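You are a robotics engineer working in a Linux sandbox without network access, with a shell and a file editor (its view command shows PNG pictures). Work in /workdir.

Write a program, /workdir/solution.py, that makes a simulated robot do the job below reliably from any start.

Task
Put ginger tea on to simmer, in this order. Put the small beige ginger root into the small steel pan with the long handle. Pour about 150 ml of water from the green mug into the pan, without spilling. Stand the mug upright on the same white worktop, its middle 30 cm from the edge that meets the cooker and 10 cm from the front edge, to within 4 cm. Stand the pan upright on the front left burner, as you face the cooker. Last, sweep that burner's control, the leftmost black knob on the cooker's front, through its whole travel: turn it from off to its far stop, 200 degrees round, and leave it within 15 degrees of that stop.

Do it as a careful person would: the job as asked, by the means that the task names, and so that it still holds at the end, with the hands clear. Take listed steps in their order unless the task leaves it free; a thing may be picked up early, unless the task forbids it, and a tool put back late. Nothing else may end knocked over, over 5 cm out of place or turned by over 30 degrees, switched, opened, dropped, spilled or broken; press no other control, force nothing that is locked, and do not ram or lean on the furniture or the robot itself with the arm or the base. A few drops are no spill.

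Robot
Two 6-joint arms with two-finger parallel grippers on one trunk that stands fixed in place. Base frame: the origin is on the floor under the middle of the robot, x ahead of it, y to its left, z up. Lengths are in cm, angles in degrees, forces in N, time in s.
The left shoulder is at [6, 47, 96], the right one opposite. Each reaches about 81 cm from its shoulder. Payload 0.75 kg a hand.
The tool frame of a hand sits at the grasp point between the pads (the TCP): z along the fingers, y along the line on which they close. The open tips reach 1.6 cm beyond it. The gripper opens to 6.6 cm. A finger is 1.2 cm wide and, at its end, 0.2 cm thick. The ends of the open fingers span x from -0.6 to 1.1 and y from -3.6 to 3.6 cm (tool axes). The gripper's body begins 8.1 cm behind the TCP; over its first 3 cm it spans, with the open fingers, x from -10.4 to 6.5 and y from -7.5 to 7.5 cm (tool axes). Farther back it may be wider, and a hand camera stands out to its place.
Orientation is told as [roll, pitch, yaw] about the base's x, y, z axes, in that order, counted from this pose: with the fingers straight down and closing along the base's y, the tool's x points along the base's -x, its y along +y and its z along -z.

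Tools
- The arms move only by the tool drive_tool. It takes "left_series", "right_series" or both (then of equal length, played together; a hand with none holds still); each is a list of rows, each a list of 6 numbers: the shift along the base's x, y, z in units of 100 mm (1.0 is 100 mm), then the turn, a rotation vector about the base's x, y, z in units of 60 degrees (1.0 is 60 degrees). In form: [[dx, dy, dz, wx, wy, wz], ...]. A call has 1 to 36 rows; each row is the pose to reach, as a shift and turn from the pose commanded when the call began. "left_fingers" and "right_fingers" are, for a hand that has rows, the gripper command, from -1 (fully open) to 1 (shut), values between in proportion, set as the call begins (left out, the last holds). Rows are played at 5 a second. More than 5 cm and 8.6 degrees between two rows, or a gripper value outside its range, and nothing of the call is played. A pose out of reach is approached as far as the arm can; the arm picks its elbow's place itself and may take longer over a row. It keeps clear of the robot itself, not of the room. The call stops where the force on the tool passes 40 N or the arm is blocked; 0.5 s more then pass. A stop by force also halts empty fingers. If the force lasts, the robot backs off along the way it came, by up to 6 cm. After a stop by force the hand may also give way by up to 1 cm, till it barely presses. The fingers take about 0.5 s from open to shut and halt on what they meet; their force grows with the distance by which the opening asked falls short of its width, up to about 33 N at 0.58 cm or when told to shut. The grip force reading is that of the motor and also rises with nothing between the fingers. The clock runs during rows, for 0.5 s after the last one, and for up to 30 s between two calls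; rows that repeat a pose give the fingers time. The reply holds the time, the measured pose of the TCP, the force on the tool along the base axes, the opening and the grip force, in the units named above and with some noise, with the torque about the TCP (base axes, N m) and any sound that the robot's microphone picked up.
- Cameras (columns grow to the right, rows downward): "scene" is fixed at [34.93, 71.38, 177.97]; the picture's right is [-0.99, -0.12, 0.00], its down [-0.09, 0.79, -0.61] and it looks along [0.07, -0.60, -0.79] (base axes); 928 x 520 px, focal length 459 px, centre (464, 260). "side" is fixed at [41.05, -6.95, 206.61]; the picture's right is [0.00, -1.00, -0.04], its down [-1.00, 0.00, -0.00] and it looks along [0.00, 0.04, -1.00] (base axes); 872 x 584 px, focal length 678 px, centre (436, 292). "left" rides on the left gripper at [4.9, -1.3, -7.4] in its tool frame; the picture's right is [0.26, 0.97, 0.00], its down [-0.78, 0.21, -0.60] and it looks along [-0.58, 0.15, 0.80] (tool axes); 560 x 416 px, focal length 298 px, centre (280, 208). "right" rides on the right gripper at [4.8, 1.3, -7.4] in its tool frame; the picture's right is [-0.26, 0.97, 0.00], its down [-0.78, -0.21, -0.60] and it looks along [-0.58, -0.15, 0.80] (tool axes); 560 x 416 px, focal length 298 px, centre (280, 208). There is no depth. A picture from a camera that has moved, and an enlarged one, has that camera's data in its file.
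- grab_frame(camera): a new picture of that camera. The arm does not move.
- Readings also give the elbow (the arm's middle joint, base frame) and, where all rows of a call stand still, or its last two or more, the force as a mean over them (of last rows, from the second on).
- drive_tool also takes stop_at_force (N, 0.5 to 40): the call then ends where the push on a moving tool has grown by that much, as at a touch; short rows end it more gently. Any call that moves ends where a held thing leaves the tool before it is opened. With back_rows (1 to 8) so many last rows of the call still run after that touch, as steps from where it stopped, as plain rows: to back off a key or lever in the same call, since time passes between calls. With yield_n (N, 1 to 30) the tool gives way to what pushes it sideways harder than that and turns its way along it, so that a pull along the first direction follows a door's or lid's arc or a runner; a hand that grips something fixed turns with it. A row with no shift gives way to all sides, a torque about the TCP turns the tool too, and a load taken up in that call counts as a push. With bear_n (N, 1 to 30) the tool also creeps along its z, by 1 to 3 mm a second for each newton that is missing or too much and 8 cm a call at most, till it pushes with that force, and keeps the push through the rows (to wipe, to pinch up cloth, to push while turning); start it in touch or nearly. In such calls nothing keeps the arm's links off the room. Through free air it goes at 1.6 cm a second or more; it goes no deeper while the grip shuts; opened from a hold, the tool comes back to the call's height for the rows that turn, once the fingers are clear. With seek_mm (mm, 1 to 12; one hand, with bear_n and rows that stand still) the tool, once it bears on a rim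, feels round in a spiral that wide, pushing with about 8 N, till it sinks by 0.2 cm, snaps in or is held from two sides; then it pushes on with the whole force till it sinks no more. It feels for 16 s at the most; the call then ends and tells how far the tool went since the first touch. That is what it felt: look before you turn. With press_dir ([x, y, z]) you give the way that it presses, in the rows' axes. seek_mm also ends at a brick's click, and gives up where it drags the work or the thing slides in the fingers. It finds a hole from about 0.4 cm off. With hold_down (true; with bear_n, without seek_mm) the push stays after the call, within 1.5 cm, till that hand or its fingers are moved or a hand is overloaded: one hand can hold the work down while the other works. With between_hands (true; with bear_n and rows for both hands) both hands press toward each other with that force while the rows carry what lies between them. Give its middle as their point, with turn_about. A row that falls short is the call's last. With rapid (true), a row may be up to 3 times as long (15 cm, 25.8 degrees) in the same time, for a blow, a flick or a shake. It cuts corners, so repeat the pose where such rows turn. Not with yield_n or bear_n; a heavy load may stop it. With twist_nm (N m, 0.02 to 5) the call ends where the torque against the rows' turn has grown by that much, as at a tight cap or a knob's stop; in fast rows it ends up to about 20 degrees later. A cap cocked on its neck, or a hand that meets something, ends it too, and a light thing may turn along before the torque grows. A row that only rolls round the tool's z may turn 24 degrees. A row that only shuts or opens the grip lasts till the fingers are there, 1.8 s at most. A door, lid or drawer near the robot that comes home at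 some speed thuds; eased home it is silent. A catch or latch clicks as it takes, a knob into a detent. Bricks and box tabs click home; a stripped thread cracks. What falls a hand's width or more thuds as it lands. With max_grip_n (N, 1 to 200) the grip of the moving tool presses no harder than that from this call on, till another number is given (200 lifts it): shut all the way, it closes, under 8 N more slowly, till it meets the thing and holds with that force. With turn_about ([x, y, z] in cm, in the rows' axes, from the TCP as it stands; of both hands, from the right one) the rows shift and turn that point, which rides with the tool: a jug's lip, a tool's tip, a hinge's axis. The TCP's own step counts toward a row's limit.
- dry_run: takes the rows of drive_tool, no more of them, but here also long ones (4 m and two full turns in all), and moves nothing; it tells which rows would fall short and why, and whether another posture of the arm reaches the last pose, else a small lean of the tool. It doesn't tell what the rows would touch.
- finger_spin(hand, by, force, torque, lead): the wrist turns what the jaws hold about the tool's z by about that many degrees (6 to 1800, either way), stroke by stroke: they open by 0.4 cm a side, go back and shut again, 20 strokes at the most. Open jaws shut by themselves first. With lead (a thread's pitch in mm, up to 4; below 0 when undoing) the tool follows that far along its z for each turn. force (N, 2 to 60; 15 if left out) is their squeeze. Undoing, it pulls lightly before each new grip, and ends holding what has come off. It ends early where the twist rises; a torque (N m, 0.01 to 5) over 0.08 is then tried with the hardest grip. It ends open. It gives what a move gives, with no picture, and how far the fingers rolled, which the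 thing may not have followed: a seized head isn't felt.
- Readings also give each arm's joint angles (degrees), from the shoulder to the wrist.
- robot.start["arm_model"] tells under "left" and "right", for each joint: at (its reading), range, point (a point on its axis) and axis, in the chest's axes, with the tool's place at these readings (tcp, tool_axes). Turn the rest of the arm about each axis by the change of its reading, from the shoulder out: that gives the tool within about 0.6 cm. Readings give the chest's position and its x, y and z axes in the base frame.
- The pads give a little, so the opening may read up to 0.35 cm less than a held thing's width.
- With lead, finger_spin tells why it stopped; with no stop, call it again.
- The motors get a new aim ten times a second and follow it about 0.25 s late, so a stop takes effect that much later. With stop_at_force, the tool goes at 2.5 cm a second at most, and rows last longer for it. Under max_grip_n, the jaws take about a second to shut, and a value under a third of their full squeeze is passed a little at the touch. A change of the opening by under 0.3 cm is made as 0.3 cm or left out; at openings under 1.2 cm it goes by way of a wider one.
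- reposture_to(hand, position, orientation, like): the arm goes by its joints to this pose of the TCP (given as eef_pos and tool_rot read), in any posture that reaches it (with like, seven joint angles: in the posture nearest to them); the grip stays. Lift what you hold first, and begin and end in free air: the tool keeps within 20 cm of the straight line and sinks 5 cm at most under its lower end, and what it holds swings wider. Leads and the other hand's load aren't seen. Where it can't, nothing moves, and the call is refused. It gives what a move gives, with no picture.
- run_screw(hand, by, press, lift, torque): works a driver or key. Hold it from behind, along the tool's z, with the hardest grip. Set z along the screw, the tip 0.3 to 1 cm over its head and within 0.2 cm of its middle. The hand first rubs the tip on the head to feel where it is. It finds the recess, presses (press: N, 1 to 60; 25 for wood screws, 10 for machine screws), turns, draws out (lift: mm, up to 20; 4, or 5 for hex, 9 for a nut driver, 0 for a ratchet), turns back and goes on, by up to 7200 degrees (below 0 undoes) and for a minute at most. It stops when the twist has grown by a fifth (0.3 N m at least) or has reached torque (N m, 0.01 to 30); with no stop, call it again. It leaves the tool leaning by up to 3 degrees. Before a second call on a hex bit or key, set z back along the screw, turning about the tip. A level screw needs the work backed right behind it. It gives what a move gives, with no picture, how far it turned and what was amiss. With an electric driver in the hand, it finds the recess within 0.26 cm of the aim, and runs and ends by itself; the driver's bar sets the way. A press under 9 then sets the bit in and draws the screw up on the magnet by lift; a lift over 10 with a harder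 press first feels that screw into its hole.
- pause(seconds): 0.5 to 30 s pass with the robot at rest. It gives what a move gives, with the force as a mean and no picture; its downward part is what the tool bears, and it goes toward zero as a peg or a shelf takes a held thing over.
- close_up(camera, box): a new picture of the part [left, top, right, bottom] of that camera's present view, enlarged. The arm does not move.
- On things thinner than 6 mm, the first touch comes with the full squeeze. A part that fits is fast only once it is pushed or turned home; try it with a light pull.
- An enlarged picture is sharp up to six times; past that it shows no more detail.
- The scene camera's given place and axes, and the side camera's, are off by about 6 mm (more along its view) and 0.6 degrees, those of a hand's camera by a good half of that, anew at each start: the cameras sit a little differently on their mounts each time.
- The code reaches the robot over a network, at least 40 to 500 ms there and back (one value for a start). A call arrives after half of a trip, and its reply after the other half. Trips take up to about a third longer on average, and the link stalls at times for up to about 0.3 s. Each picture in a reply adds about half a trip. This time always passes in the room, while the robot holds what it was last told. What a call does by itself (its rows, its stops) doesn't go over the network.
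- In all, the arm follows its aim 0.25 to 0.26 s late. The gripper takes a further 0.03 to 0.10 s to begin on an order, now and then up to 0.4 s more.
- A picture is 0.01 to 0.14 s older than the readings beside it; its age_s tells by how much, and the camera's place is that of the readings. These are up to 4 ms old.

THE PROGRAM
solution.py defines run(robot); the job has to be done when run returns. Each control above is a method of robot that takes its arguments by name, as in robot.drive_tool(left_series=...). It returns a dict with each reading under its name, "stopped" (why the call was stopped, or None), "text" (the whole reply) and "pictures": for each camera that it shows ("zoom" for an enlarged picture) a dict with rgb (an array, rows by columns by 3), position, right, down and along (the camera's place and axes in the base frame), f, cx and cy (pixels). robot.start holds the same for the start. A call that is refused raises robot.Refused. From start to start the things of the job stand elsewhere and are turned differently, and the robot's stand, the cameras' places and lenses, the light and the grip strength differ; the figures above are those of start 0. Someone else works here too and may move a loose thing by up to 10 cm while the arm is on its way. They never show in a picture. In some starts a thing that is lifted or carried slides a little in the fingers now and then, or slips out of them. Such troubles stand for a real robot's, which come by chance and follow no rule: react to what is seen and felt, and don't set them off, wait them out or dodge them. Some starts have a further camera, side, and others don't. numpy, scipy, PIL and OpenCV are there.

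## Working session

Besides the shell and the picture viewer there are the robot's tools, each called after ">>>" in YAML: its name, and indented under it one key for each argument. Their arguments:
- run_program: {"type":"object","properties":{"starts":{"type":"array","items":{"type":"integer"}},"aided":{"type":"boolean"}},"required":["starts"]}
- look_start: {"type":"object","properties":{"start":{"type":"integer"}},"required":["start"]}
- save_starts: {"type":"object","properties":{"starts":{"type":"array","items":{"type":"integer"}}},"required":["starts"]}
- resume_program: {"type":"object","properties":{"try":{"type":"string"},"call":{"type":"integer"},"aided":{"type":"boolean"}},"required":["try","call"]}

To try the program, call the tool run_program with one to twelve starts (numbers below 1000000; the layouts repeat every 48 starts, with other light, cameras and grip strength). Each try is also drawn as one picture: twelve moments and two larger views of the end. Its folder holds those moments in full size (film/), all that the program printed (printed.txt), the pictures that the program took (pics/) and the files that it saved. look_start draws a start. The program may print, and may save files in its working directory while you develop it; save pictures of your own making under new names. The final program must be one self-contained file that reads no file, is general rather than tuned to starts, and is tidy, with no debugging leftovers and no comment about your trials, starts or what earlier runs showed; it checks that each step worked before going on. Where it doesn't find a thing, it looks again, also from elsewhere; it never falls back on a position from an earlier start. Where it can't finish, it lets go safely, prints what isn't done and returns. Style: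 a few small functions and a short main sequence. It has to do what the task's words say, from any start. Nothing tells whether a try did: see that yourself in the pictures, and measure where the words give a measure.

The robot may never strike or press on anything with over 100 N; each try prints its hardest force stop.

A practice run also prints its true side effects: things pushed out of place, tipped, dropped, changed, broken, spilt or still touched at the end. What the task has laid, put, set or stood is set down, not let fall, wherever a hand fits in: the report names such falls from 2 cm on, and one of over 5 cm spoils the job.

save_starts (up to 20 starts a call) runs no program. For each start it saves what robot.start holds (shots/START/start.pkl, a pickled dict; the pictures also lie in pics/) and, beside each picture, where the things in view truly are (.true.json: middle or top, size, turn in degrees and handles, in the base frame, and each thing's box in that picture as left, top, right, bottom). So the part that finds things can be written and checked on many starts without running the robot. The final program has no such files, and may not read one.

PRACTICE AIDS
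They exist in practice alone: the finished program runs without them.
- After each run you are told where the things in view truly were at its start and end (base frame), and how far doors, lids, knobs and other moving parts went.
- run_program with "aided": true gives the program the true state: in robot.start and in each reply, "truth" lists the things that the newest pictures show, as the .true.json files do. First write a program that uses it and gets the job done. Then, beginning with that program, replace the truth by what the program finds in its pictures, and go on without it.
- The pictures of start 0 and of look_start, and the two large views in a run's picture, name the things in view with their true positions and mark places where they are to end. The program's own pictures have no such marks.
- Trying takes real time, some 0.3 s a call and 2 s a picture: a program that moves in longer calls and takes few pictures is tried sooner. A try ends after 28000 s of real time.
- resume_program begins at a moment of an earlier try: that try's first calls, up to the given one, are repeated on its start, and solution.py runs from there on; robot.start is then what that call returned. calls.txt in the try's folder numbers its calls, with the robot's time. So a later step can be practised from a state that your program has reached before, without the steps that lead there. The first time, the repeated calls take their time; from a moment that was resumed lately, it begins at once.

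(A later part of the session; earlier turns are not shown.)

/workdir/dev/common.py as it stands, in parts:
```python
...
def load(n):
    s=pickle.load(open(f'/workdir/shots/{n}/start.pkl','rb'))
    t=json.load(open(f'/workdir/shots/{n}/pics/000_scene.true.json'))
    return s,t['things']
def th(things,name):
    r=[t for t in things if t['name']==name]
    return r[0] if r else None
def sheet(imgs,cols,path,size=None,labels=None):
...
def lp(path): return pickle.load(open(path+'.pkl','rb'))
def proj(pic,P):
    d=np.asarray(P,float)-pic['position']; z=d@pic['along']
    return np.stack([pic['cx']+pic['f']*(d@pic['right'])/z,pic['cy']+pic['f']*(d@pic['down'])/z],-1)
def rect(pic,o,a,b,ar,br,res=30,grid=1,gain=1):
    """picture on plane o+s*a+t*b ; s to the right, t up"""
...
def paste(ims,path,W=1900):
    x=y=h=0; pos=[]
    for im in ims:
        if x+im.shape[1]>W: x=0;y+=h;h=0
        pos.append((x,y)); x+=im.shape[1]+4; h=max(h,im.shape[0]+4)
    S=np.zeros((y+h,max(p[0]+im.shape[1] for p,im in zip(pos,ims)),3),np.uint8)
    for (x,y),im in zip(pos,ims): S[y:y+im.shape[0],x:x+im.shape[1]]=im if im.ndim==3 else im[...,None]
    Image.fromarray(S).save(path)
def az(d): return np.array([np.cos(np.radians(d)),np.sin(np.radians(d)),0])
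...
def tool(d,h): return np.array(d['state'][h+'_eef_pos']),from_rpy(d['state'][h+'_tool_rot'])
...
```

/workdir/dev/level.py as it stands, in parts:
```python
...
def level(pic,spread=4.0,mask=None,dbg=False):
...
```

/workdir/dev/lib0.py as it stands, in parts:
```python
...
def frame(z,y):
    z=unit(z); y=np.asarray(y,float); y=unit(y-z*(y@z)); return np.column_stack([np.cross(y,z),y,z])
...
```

View /workdir/dev/a.png

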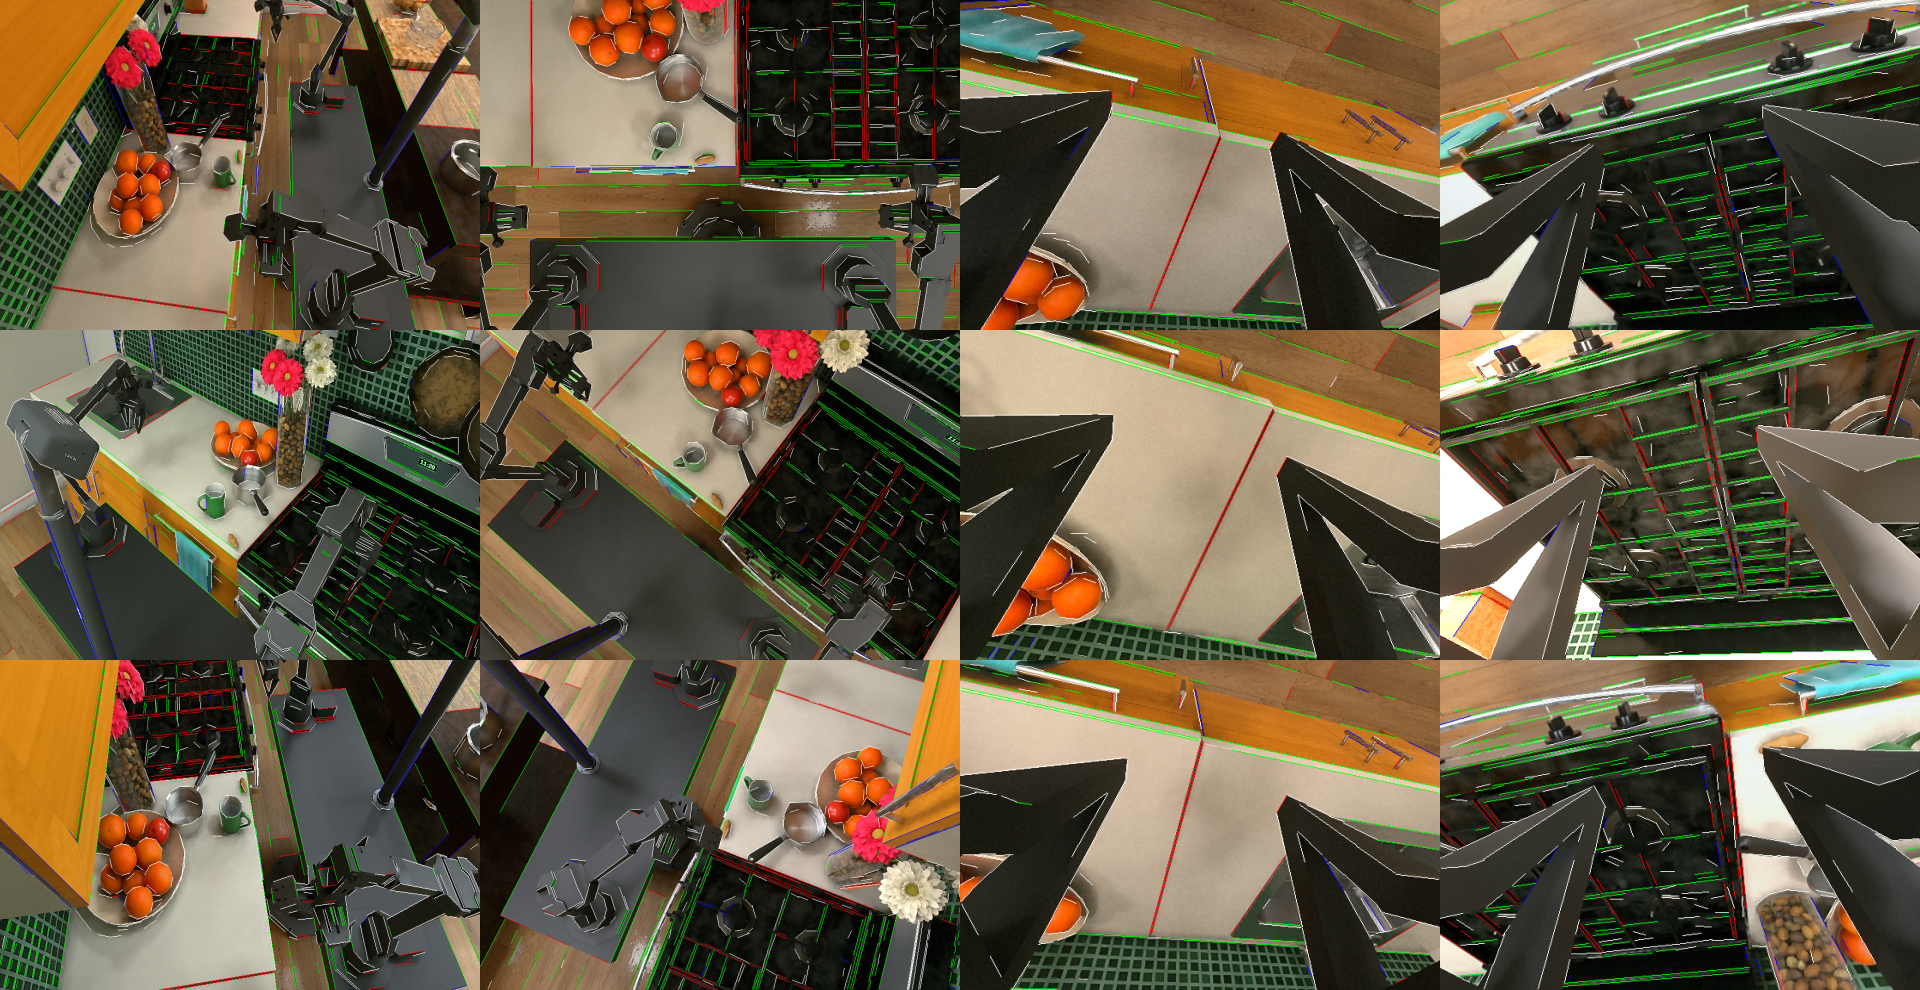

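```bash
mkdir -p /workdir/src && cd /workdir && cat > src/a_geom.py <<'EOF'
"""Ginger tea: ginger into the pan, water from the mug, mug aside, pan on the burner, knob round.

Lengths are in cm, angles in degrees, places in the robot's base frame.
"""
from collections import namedtuple

import cv2
import numpy as np
from scipy import ndimage
from scipy.spatial.transform import Rotation

X, Y, Z = np.eye(3)
FINGERS_DOWN = np.diag([-1.0, 1.0, -1.0])

WORKTOP_Z = 91.4
MUG_RADIUS, MUG_BORE, MUG_HEIGHT = 3.9, 3.5, 9.5
PAN_RADIUS, PAN_HEIGHT = 6.8, 6.5


# ---------------------------------------------------------------- geometry

def norm(v):
    return np.linalg.norm(v, axis=-1)


def unit(v):
    v = np.asarray(v, float)
    return v / norm(v)[..., None]


def heading(angle):
    """Level unit vector(s) at this angle from the base's x axis."""
    a = np.radians(angle)
    return np.stack([np.cos(a), np.sin(a), np.zeros_like(a)], -1)


def bearing(v):
    return np.degrees(np.arctan2(v[1], v[0]))


def wrap(angle):
    return (angle + 180) % 360 - 180


def turn(vector):
    """Rotation matrix of a rotation vector."""
    return Rotation.from_rotvec(vector, degrees=True).as_matrix()


def turn_of(matrix):
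    return Rotation.from_matrix(matrix).as_rotvec(degrees=True)


def angle_between(a, b):
    return np.degrees(np.arccos(np.clip(unit(a) @ unit(b), -1, 1)))


def tool_axes(along, closing):
    z = unit(along)
    y = unit(closing - z * (closing @ z))
    return np.column_stack([np.cross(y, z), y, z])


def aim(course, dip):
    """Tool axes that point along a course, dipped below level, the jaws closing level."""
    d = np.radians(dip)
    return tool_axes(heading(course) * np.cos(d) - Z * np.sin(d), heading(course + 90))

EOF
cat > src/b_view.py <<'EOF'

# ---------------------------------------------------------------- pictures

class View:
    """A picture with its camera; `hidden` marks the pixels that the hand's own fingers cover."""

    def __init__(self, picture):
        self.rgb = np.asarray(picture["rgb"], np.float32)
        self.eye = np.array(picture["position"], float)
        self.axes = np.array([picture[k] for k in ("right", "down", "along")], float)
        self.f, self.centre = picture["f"], np.array([picture["cx"], picture["cy"]], float)
        self.size = np.array(self.rgb.shape[1::-1])
        self.hidden = np.zeros(self.rgb.shape[:2], np.uint8)
        self.maps = {}

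    def project(self, points):
        c = (points - self.eye) @ self.axes.T
        return self.centre + self.f * c[..., :2] / np.maximum(c[..., 2:], 0.05)

    def rays(self, pixels):
        return unit((pixels - self.centre) / self.f @ self.axes[:2] + self.axes[2])

    def scale(self, points):
        """Pixels to the cm at these points."""
        return self.f / np.maximum((points - self.eye) @ self.axes[2], 1.0)

    def shows(self, pixels):
        inside = np.all((pixels > 1) & (pixels < self.size - 1), -1)
        u, v = np.moveaxis(np.clip(pixels, 0, self.size - 1).astype(int), -1, 0)
        return inside & (self.hidden[v, u] == 0)

    def read(self, quality, pixels):
        """How green, dark, ... the picture is at these pixels."""
        if quality not in self.maps:
            r, g, b = np.moveaxis(cv2.GaussianBlur(self.rgb, (0, 0), 0.8), -1, 0)
            self.maps[quality] = QUALITIES[quality](r, g, b)
        at = [pixels[..., 1] - 0.5, pixels[..., 0] - 0.5]
        return ndimage.map_coordinates(self.maps[quality], at, order=1, mode="nearest")

    def hide_fingers(self, tcp, axes, opening):
        ribs = [(1.8, -0.8, 0.8, -0.15, 0.45), (-3.5, -3.5, 2.3, 0.2, 2.7), (-5.5, -4.6, 3.1, 0.4, 3.1),
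                (-7.0, -4.6, 3.0, 0.5, 3.1)]
        for side in (-1, 1):
            corners = np.array([(x, side * (opening / 2 + y), z)
                                for z, *box in ribs for x in box[:2] for y in box[2:]])
            outline = self.project(tcp + corners @ axes.T).clip(-5000, 5000).astype(np.int32)
            cv2.fillConvexPoly(self.hidden, cv2.convexHull(outline), 1)
        self.hidden = cv2.dilate(self.hidden, np.ones((9, 9), np.uint8))

    def rotate(self, rotation, pivot):
        self.eye = pivot + rotation @ (self.eye - pivot)
        self.axes = self.axes @ rotation.T


QUALITIES = {
    "green": lambda r, g, b: 4 * (g - r) / (g + r + 30),
    "dark": lambda r, g, b: -np.log((r + g + b) / 3 + 12),
    "tan": lambda r, g, b: 4 * (r - b) / (r + b + 40),
    "blue": lambda r, g, b: np.log((b + 4) / (r + 4)),
    "white": lambda r, g, b: np.log(np.minimum(np.minimum(r, g), b) + 20),
}


def squaring_turn(view, expected, doubt):
    """The rotation that makes the room's straight edges in a view run along the base axes."""
    grey = np.sqrt(view.rgb.mean(2) * 255).astype(np.uint8)
    found = cv2.createLineSegmentDetector().detect(grey)[0]
    if found is None:
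        return expected
    ends = found.reshape(-1, 2, 2) + 0.5
    length = norm(ends[:, 1] - ends[:, 0])
    keep = (length > 12) & view.shows(ends.mean(1))
    if keep.sum() < 5:
        return expected
    rays, length = view.rays(ends[keep]) @ expected.T, length[keep]
    normals = unit(np.cross(rays[:, 0], rays[:, 1]))
    noise = np.hypot(0.5 / length, 0.004)[:, None] * np.sqrt(1 - unit(rays.sum(1)) ** 2).clip(0.2)
    doubt = np.radians(doubt)
    steps = np.linspace(-2.4, 2.4, 15) * doubt
    tries = np.stack(np.meshgrid(steps, steps, steps), -1).reshape(-1, 3)
    misses = (normals + np.cross(tries[:, None], normals)) / (noise + 0.17 * doubt)
    votes = np.exp(-0.5 * (misses ** 2).min(2)) @ np.minimum(length, 80)
    best = Rotation.from_rotvec(tries[np.argmax(votes * np.exp(-0.02 * (norm(tries) / doubt) ** 2))])
    each = np.arange(len(normals))
    for width in (4, 3, 3, 2, 1.5, 1.5, 1.5):
        n = best.apply(normals)
        axis = np.abs(n / noise).argmin(1)
        miss = (n / noise)[each, axis]
        slope = np.cross(n, np.eye(3)[axis]) / noise[each, axis, None]
        weighted = slope.T / (1 + (miss / width) ** 2) ** 2
        step = np.linalg.solve(weighted @ slope + np.eye(3) / doubt ** 2,
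                               weighted @ miss + best.as_rotvec() / doubt ** 2)
        best = Rotation.from_rotvec(-step) * best
    return best.as_matrix() @ expected


# ---------------------------------------------------------------- fitting outlines to pictures
# A pose is [x, y, z, yaw, lean about x, lean about y]. A model takes the camera's place in the
# thing's own frame and gives the edges seen from there.

Edge = namedtuple("Edge", "points inward seen quality")


def axes_of(pose):
    return turn([pose[4], pose[5], 0]) @ turn(Z * pose[3])


def pose_of(place, axes):
    swing = np.cross(Z, axes[:, 2])
    lean = swing / max(norm(swing), 1e-9) * angle_between(Z, axes[:, 2])
    return np.r_[place, bearing(turn(-lean) @ axes[:, 0]), lean[:2]]


def curve_edge(points, inward, eye, quality, seen=True):
    """An edge along a curve; the quality is higher on the side that `inward` points to."""
    across = unit(np.cross(np.gradient(points, axis=0), points - eye))
    across *= np.where((across * inward).sum(1) < 0, -1, 1)[:, None]
    return Edge(points, across, np.broadcast_to(seen, len(points)), quality)


def bar_edges(spine, half_width, half_depth, eye, quality):
    """Both sides of a bar of oval section whose spine lies in the x-z plane."""
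    along = unit(np.gradient(spine, axis=0))
    across = unit(np.cross(along, spine - eye))
    reach = np.hypot(half_width * across[:, 1], half_depth * (across * np.cross(along, Y)).sum(1))
    return [Edge(spine + s * reach[:, None] * across, -s * across, np.ones(len(spine), bool), quality)
            for s in (1, -1)]


def resample(table, count):
    table = np.array(table, float)
    at = np.linspace(0, len(table) - 1, count)
    return np.column_stack([np.interp(at, np.arange(len(table)), column) for column in table.T])


def placed_edges(view, model, pose):
    axes = axes_of(pose)
    return [Edge(pose[:3] + e.points @ axes.T, e.inward @ axes.T, e.seen, e.quality)
            for e in model((view.eye - pose[:3]) @ axes)]


def contrast(view, model, pose, shifts, margin):
    """For each shift of the pose, how plainly the picture shows the model's outline (at most 1)."""
    total, count, expected = 0, 0, 0
    for edge in placed_edges(view, model, pose):
        points, step = edge.points[edge.seen] + shifts[:, None], margin * edge.inward[edge.seen]
        inner, outer = view.project(points + step), view.project(points - step)
        rise = view.read(edge.quality.strip("~"), inner) - view.read(edge.quality.strip("~"), outer)
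        rise = 0.5 * np.tanh(np.abs(rise) * 3) if "~" in edge.quality else np.tanh(rise * 1.5)
        shown = view.shows(inner) & view.shows(outer)
        total, count, expected = total + (rise * shown).sum(1), count + shown.sum(1), expected + edge.seen.sum()
    return total / np.maximum(count, 0.6 * expected + 1e-9)


def grid(reach_x, reach_y, step):
    xs, ys = (np.arange(-int(r / step), int(r / step) + 1) * step for r in (reach_x, reach_y))
    return np.stack(np.meshgrid(xs, ys, [0.0]), -1).reshape(-1, 3)


def search(view, model, pose, shifts, yaws, margin):
    """The best of all these shifts and turns of a pose."""
    poses = [pose + np.r_[0, 0, 0, yaw, 0, 0] for yaw in yaws]
    scores = np.array([contrast(view, model, p, shifts, margin) for p in poses])
    i, j = np.unravel_index(scores.argmax(), scores.shape)
    return poses[i] + np.r_[shifts[j], 0, 0, 0]


def edge_offsets(view, edge, reach):
    """How far inward of each point of an edge the picture has a step, and how clear that is."""
    offsets = np.linspace(-1.5, 1.5, 31) * reach
    pixels = view.project(edge.points[:, None] + offsets[:, None] * edge.inward[:, None])
    profile = view.read(edge.quality.strip("~"), pixels)
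    width = np.clip(1.0 / np.median(view.scale(edge.points)) / (0.1 * reach), 1.2, 4)
    rise = ndimage.gaussian_filter1d(profile, width, order=1, mode="nearest") * width * 2.5
    rise = np.abs(rise) if "~" in edge.quality else rise
    peak = (rise * np.exp(-0.5 * (offsets / reach) ** 2))[:, 2:-2].argmax(1) + 2
    before, at, after = (rise[np.arange(len(peak)), peak + k] for k in (-1, 0, 1))
    exact = peak + np.clip(0.5 * (after - before) / np.maximum(2 * at - before - after, 1e-6), -1, 1)
    clear = np.clip((at - 0.05) / 0.15, 0, 1)
    return (exact - 15) * 0.1 * reach, clear, edge.seen & view.shows(pixels[:, 10:21]).all(1)


def fit(views, model, pose, doubt, reach=0.8):
    """Settles a pose on the edges in the views. Gives it with the share of the outline that agrees."""
    start, doubt = np.array(pose, float), np.array(doubt, float)
    pose, free = start.copy(), np.flatnonzero(doubt)
    for reach in reach * np.array([1, 1, 0.7, 0.5, 0.35, 0.25, 0.25]):
        slopes, misses, weights, counted = [], [], [], []
        for view in views:
            edges = placed_edges(view, model, pose)
            nudged = [placed_edges(view, model, pose + 0.01 * np.eye(6)[k]) for k in free]
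            for i, edge in enumerate(edges):
                near = max(reach, 2 / np.median(view.scale(edge.points)))
                miss, clear, shown = edge_offsets(view, edge, near)
                slopes.append(np.column_stack([((n[i].points - edge.points) * edge.inward).sum(1) * 100
                                               for n in nudged]))
                misses.append(miss)
                weights.append(clear * shown / (1 + (2 * miss / near) ** 2) ** 2)
                counted.append(shown)
        slope, miss, weight = np.vstack(slopes), np.concatenate(misses), np.concatenate(weights)
        weighted, prior = slope.T * weight / 0.15 ** 2, 1 / doubt[free] ** 2
        pose[free] += np.linalg.solve(weighted @ slope + np.diag(prior),
                                      weighted @ miss - prior * (pose - start)[free])
    return pose, weight.sum() / max(np.concatenate(counted).sum(), 0.3 * len(weight))

EOF
cat > src/c_models.py <<'EOF'

# ---------------------------------------------------------------- the things' shapes

MUG_EAR = resample([(4.3, 0, 7.7), (5.3, 0, 8.0), (6.3, 0, 7.7), (7.0, 0, 6.7), (7.25, 0, 5.4),
                    (6.9, 0, 4.0), (6.1, 0, 2.8), (5.2, 0, 2.0), (4.3, 0, 1.7)], 17)
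PAN_GRIP = resample([(9.3, 0, 6.1, 1.2), (11, 0, 6.4, 1.2), (13, 0, 6.85, 1.35), (15, 0, 7.3, 1.5),
                     (17, 0, 7.7, 1.55), (19, 0, 8.1, 1.55), (20.5, 0, 8.4, 1.4)], 22)


def before_cylinder(points, eye, radius, height):
    """Which points have an upright cylinder on their line of sight, before or behind them."""
    ray = points - eye
    nearest = -(ray[:, :2] @ eye[:2]) / (ray[:, :2] ** 2).sum(1)
    rise = np.where(np.abs(ray[:, 2]) < 1e-6, 1e-6, ray[:, 2])
    ends = np.sort(np.column_stack([-eye[2] / rise, (height - eye[2]) / rise]), 1)
    t = np.clip(nearest, ends[:, 0], ends[:, 1])
    return norm(eye[:2] + t[:, None] * ray[:, :2]) < radius


def mug_body(eye):
    facing = bearing(eye)
    half = np.degrees(np.arccos(MUG_RADIUS / max(norm(eye[:2]), MUG_RADIUS + 0.1)))
    heights = np.linspace(1, MUG_HEIGHT - 0.5, 14)[:, None] * Z
    edges = [curve_edge(MUG_RADIUS * heading(a) + heights, -heading(a), eye, "green")
             for a in (facing - half, facing + half)]
    front = heading(facing + np.linspace(-0.9, 0.9, 20) * half)
    edges.append(curve_edge(3.8 * front + 0.35 * Z, Z, eye, "green"))
    if eye[2] > MUG_HEIGHT + 1.5:
        around = heading(facing + np.linspace(-180, 180, 36, endpoint=False))
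        edges.append(curve_edge(3.75 * around + MUG_HEIGHT * Z, around, eye, "green"))
    else:
        edges.append(curve_edge(3.85 * front + (MUG_HEIGHT - 0.05) * Z, -Z, eye, "green"))
    return edges


def mug_ear(eye):
    return [e._replace(seen=~before_cylinder(e.points, eye, MUG_RADIUS + 0.2, MUG_HEIGHT))
            for e in bar_edges(MUG_EAR, 0.75, 0.45, eye, "green")]


def mug_model(eye):
    return mug_body(eye) + mug_ear(eye)


def pan_handle(eye):
    edges = bar_edges(PAN_GRIP[:, :3], PAN_GRIP[:, 3], 0.8, eye, "dark")
    arc = np.radians(np.linspace(20, 160, 6))
    root = np.column_stack([np.full(6, 8.95), 1.1 * np.cos(arc), 6.0 + 0.7 * np.sin(arc)])
    return edges + [curve_edge(root, X, eye, "dark")]


def pan_model(eye):
    around = heading(np.linspace(-50, 230, 44))
    return pan_handle(eye) + [curve_edge(PAN_RADIUS * around + PAN_HEIGHT * Z, around, eye, "~dark")]


def ginger_model(eye):
    around = heading(np.linspace(0, 360, 28, endpoint=False))
    radii, centre = np.array([3.2, 1.35, 1.05]), 1.05 * Z
    towards = unit((eye - centre) / radii)
    side = unit(np.cross(towards, X + 0.01 * Y))
    ring = around[:, :1] * side + around[:, 1:2] * np.cross(towards, side)
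    return [curve_edge(centre + ring * radii, -ring * radii, eye, "tan")]


def corner_model(eye):
    """The worktop's corner between its front edge and the cooker."""
    run = np.linspace(1, 32, 32)[:, None]
    return [curve_edge(run * X, Y, eye, "white"), curve_edge(run * Y, X, eye, "white")]

EOF
cat > dev/pv.py <<'EOF'
import sys; sys.path.insert(0,'/workdir/dev')
from common import *
import common
for f in sorted(glob.glob('/workdir/src/[a-y]_*.py')): exec(compile(open(f).read(),f,'exec'))
def draw(view,model,pose,im=None,col=(255,0,255),k=1,gamma=1):
    if im is None: im=cv2.resize((255*(view.rgb/255)**gamma).astype(np.uint8),None,fx=k,fy=k,interpolation=cv2.INTER_CUBIC)
    for e in placed_edges(view,model,pose):
        px=view.project(e.points)
        for p,s in zip(px,e.seen&view.shows(px)):
            if s: cv2.circle(im,tuple(np.round((p*k-0.5)*16).astype(int)),24,col,-1,cv2.LINE_AA,4)
    return im
def crop(im,view,P,r,k=1,size=None):
    u,v=view.project(np.asarray(P,float))*k; s=int(r*view.scale(np.asarray(P,float))*k)
    out=cv2.getRectSubPix(im,(2*s,2*s),(float(u),float(v)))
    return cv2.resize(out,(size,size),interpolation=cv2.INTER_AREA) if size else out
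def handview(d,h,doubt=3.0):
    v=View(d['pic']); p,R=tool(d,h); v.hide_fingers(p,R,d['state'][h+'_grip_width'])
    E=squaring_turn(v,np.eye(3),doubt); v.rotate(E,p); return v,E,p,R
def truemug(t): return np.r_[np.array(t['centre'][:2])-1.9*az(t['yaw'])[:2],t['foot_top_z'][0],t['yaw'],0,0]
def truepan(t): return np.r_[np.array(t['handles'][0][:2])-16.5*az(t['yaw'])[:2],t['foot_top_z'][0],t['yaw'],0,0]
EOF
cat > dev/t1.py <<'EOF'
from pv import *
ims=[]
for r,nm in(('004_start0','L1'),('004_start0','L2'),('006_start4','pre0'),('006_start4','pre1'),('006_start4','at1'),('006_start4','pre2'),('006_start4','at2'),('006_start4','pre3'),('006_start4','pre4')):
    d=lp(f'/workdir/runs/{r}/{nm}'); v,E,p,R=handview(d,'left'); t=truemug(th(d['state']['truth'],'mug'))
    q=search(v,mug_body,t,grid(3,3,.4),[0],0.5); q,s=fit([v],mug_model,q,[2,2,1,5,.5,.5])
    dp=(t-q)[:3]
    print(nm,turn_of(E),'tcp err',dp,'wrist err',dp-(E-np.eye(3))@R[:,2]*20,(t-q)[3:],round(s,2))
    im=draw(v,mug_model,q); im[cv2.morphologyEx(v.hidden,cv2.MORPH_GRADIENT,np.ones((2,2)))>0]=(255,255,0); ims.append(im)
sheet(ims,3,'/workdir/dev/a.png')
EOF
cd dev && python3 t1.py
```

```text
L1 [ 3.31 -0.85  1.26] tcp err [0.15 0.14 0.61] wrist err [-0.13 -1.01  0.57] [-2.15  0.02 -0.03] 0.5
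L2 [ 2.75 -0.68  1.73] tcp err [-0.04  0.16  0.45] wrist err [-0.25 -0.79  0.4 ] [-1.87  0.19 -0.05] 0.46
pre0 [-0.21 -1.08  1.63] tcp err [ 0.75  1.25 -0.2 ] wrist err [ 0.39  0.79 -0.56] [-0.    0.08 -0.02] 0.72
pre1 [1.23 1.57 0.63] tcp err [ 0.53  1.02 -0.9 ] wrist err [ 0.76  0.62 -0.34] [-0.   -0.09  0.01] 0.52
at1 [1.69 0.87 0.58] tcp err [ 0.59  1.39 -0.44] wrist err [0.68 0.91 0.01] [ 0.   -0.08  0.04] 0.69
pre2 [0.67 1.64 0.35] tcp err [-0.05  0.89 -0.7 ] wrist err [ 0.36  0.64 -0.32] [-0.    0.04 -0.04] 0.53
at2 [0.81 1.68 0.5 ] tcp err [ 0.24  0.92 -0.75] wrist err [ 0.63  0.6  -0.34] [ 0.   -0.1   0.03] 0.72
pre3 [ 0.26  2.1  -0.37] tcp err [-0.05  0.87 -0.33] wrist err [ 0.66  0.82 -0.11] [ 0.01  0.04 -0.09] 0.53
pre4 [-1.12 -1.37  0.79] tcp err [ 0.32  1.04 -0.32] wrist err [ 0.11  0.86 -0.94] [ 0.    0.11 -0.02] 0.43
```

View /workdir/dev/a.png

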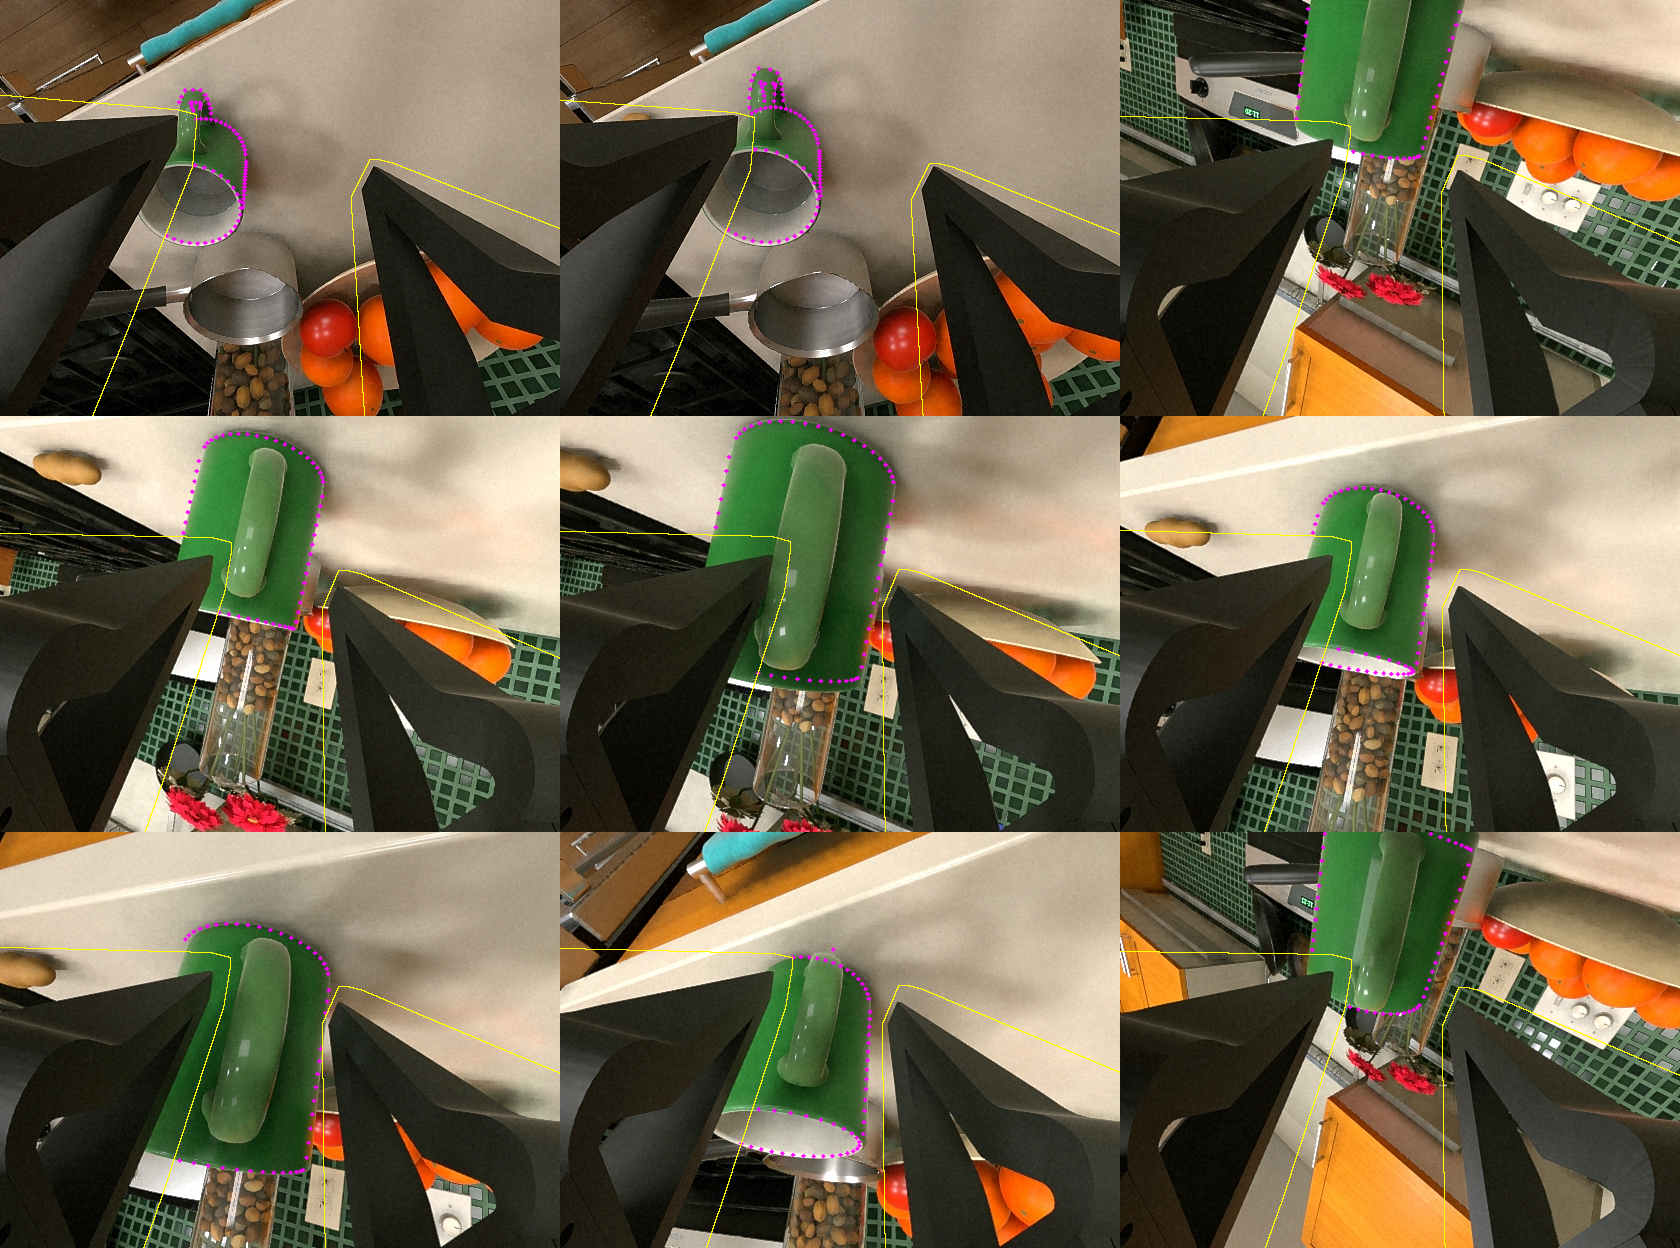

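```bash
cd /workdir
cat > dev/t2.py <<'EOF'
from pv import *
ims=[]
for r,n in(('004_start0',0),('005_start4',4),('005_start6',6)):
  s,T=load(n)
  for c in('scene','side'):
    full=View(s['pictures'][c]); E=squaring_turn(full,np.eye(3),0.5)
    for nm,model,tp in(('mug',mug_model,truemug(th(T,'mug'))),('pan',pan_model,truepan(th(T,'milk pan')))):
        v=View(lp(f'/workdir/runs/{r}/{c}_{nm}')['pic']); v.rotate(E,v.eye)
        q=search(v,model,tp,grid(2,2,.4),[0],0.5); q,sc=fit([v],model,q,[2,2,.3,5,0,0],0.5)
        print(r,c,nm,(q-tp)[:4],round(sc,2))
        if c=='scene' or n==0:
            im=draw(v,model,q); ims.append(crop(im,v,q[:3]+(5*Z if nm=='mug' else 5*Z+5*heading(q[3])),8 if nm=='mug' else 14,size=470))
paste(ims,'/workdir/dev/a.png')
EOF
cd dev && python3 t2.py
```

```text
004_start0 scene mug [ 0.11  0.92 -0.14 -0.45] 0.35
004_start0 scene pan [ 1.76 -1.62  0.    2.32] 0.14
004_start0 side mug [-0.49  0.89  0.05 -0.23] 0.28
004_start0 side pan [-0.61  0.42  0.13 -0.14] 0.44
005_start4 scene mug [-0.08  1.   -0.08 -1.62] 0.46
005_start4 scene pan [ 0.16  0.85  0.09 -0.38] 0.42
005_start4 side mug [ 0.45  0.31  0.03 -0.83] 0.29
005_start4 side pan [ 0.37 -0.09  0.08 -0.08] 0.44
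005_start6 scene mug [ 0.04  0.57 -0.04 -0.93] 0.41
005_start6 scene pan [ 1.34 -0.05  0.01 -0.54] 0.14
005_start6 side mug [-0.2   0.16  0.04 -0.69] 0.35
005_start6 side pan [-0.36 -0.25  0.1  -0.04] 0.47
```

View /workdir/dev/a.png

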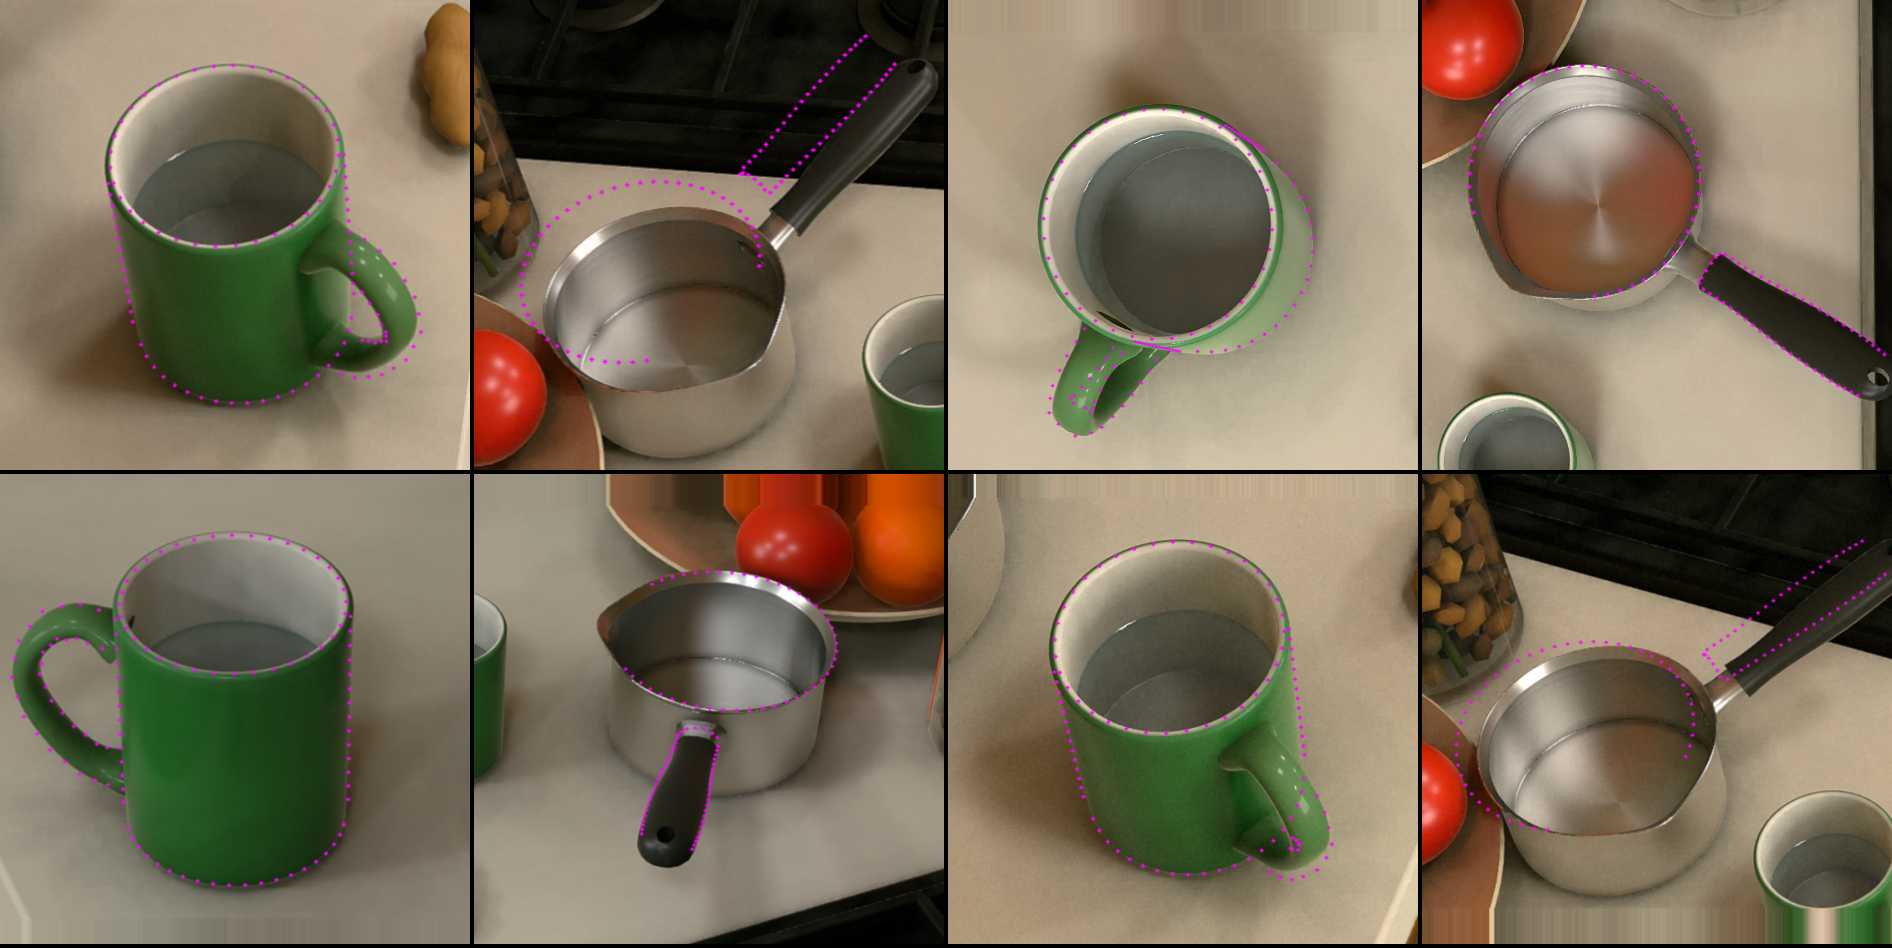

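```bash
cd /workdir && cat > dev/t3.py <<'EOF'
from pv import *
ims=[]
def aspic(v): return dict(rgb=v.rgb.astype(np.uint8),position=v.eye,right=v.axes[0],down=v.axes[1],along=v.axes[2],f=v.f,cx=v.centre[0],cy=v.centre[1])
for r,n,C in(('005_start4',4,(31,1)),('005_start6',6,(31,-19))):
    s,T=load(n); c='scene'
    full=View(s['pictures'][c]); E=squaring_turn(full,np.eye(3),0.5)
    tp=truemug(th(T,'mug')); v=View(lp(f'/workdir/runs/{r}/{c}_mug')['pic']); v.rotate(E,v.eye)
    q,sc=fit([v],mug_model,search(v,mug_model,tp,grid(2,2,.4),[0],0.5),[2,2,0,5,0,0],0.5)
    v=View(lp(f'/workdir/runs/{r}/{c}_pan')['pic']); v.rotate(E,v.eye); v.eye-=(q-tp)[:3]
    P=np.array([C[0]+25.6,C[1]+16.8,91.4])
    if n==6: ims.append(rect(aspic(v),P,heading(-125),Z,(-9,24),(-7,15),30,gain=1.5))
    b=bearing(v.eye-P); print('elev',90-angle_between(Z,v.eye-P),norm(v.eye-P))
    ims.append(rect(aspic(v),P,heading(b+90),Z,(-9,9),(-8,16),30))
    ims.append(rect(aspic(v),P+7.5*Z,heading(b+90),heading(b+180),(-9,9),(-15,9),30))
paste(ims,'/workdir/dev/a.png',1700)
EOF
cd dev && python3 t3.py
```

```text
elev 39.98564312613931 128.80572958737395
elev 53.37533412637571 121.31169255789425
```

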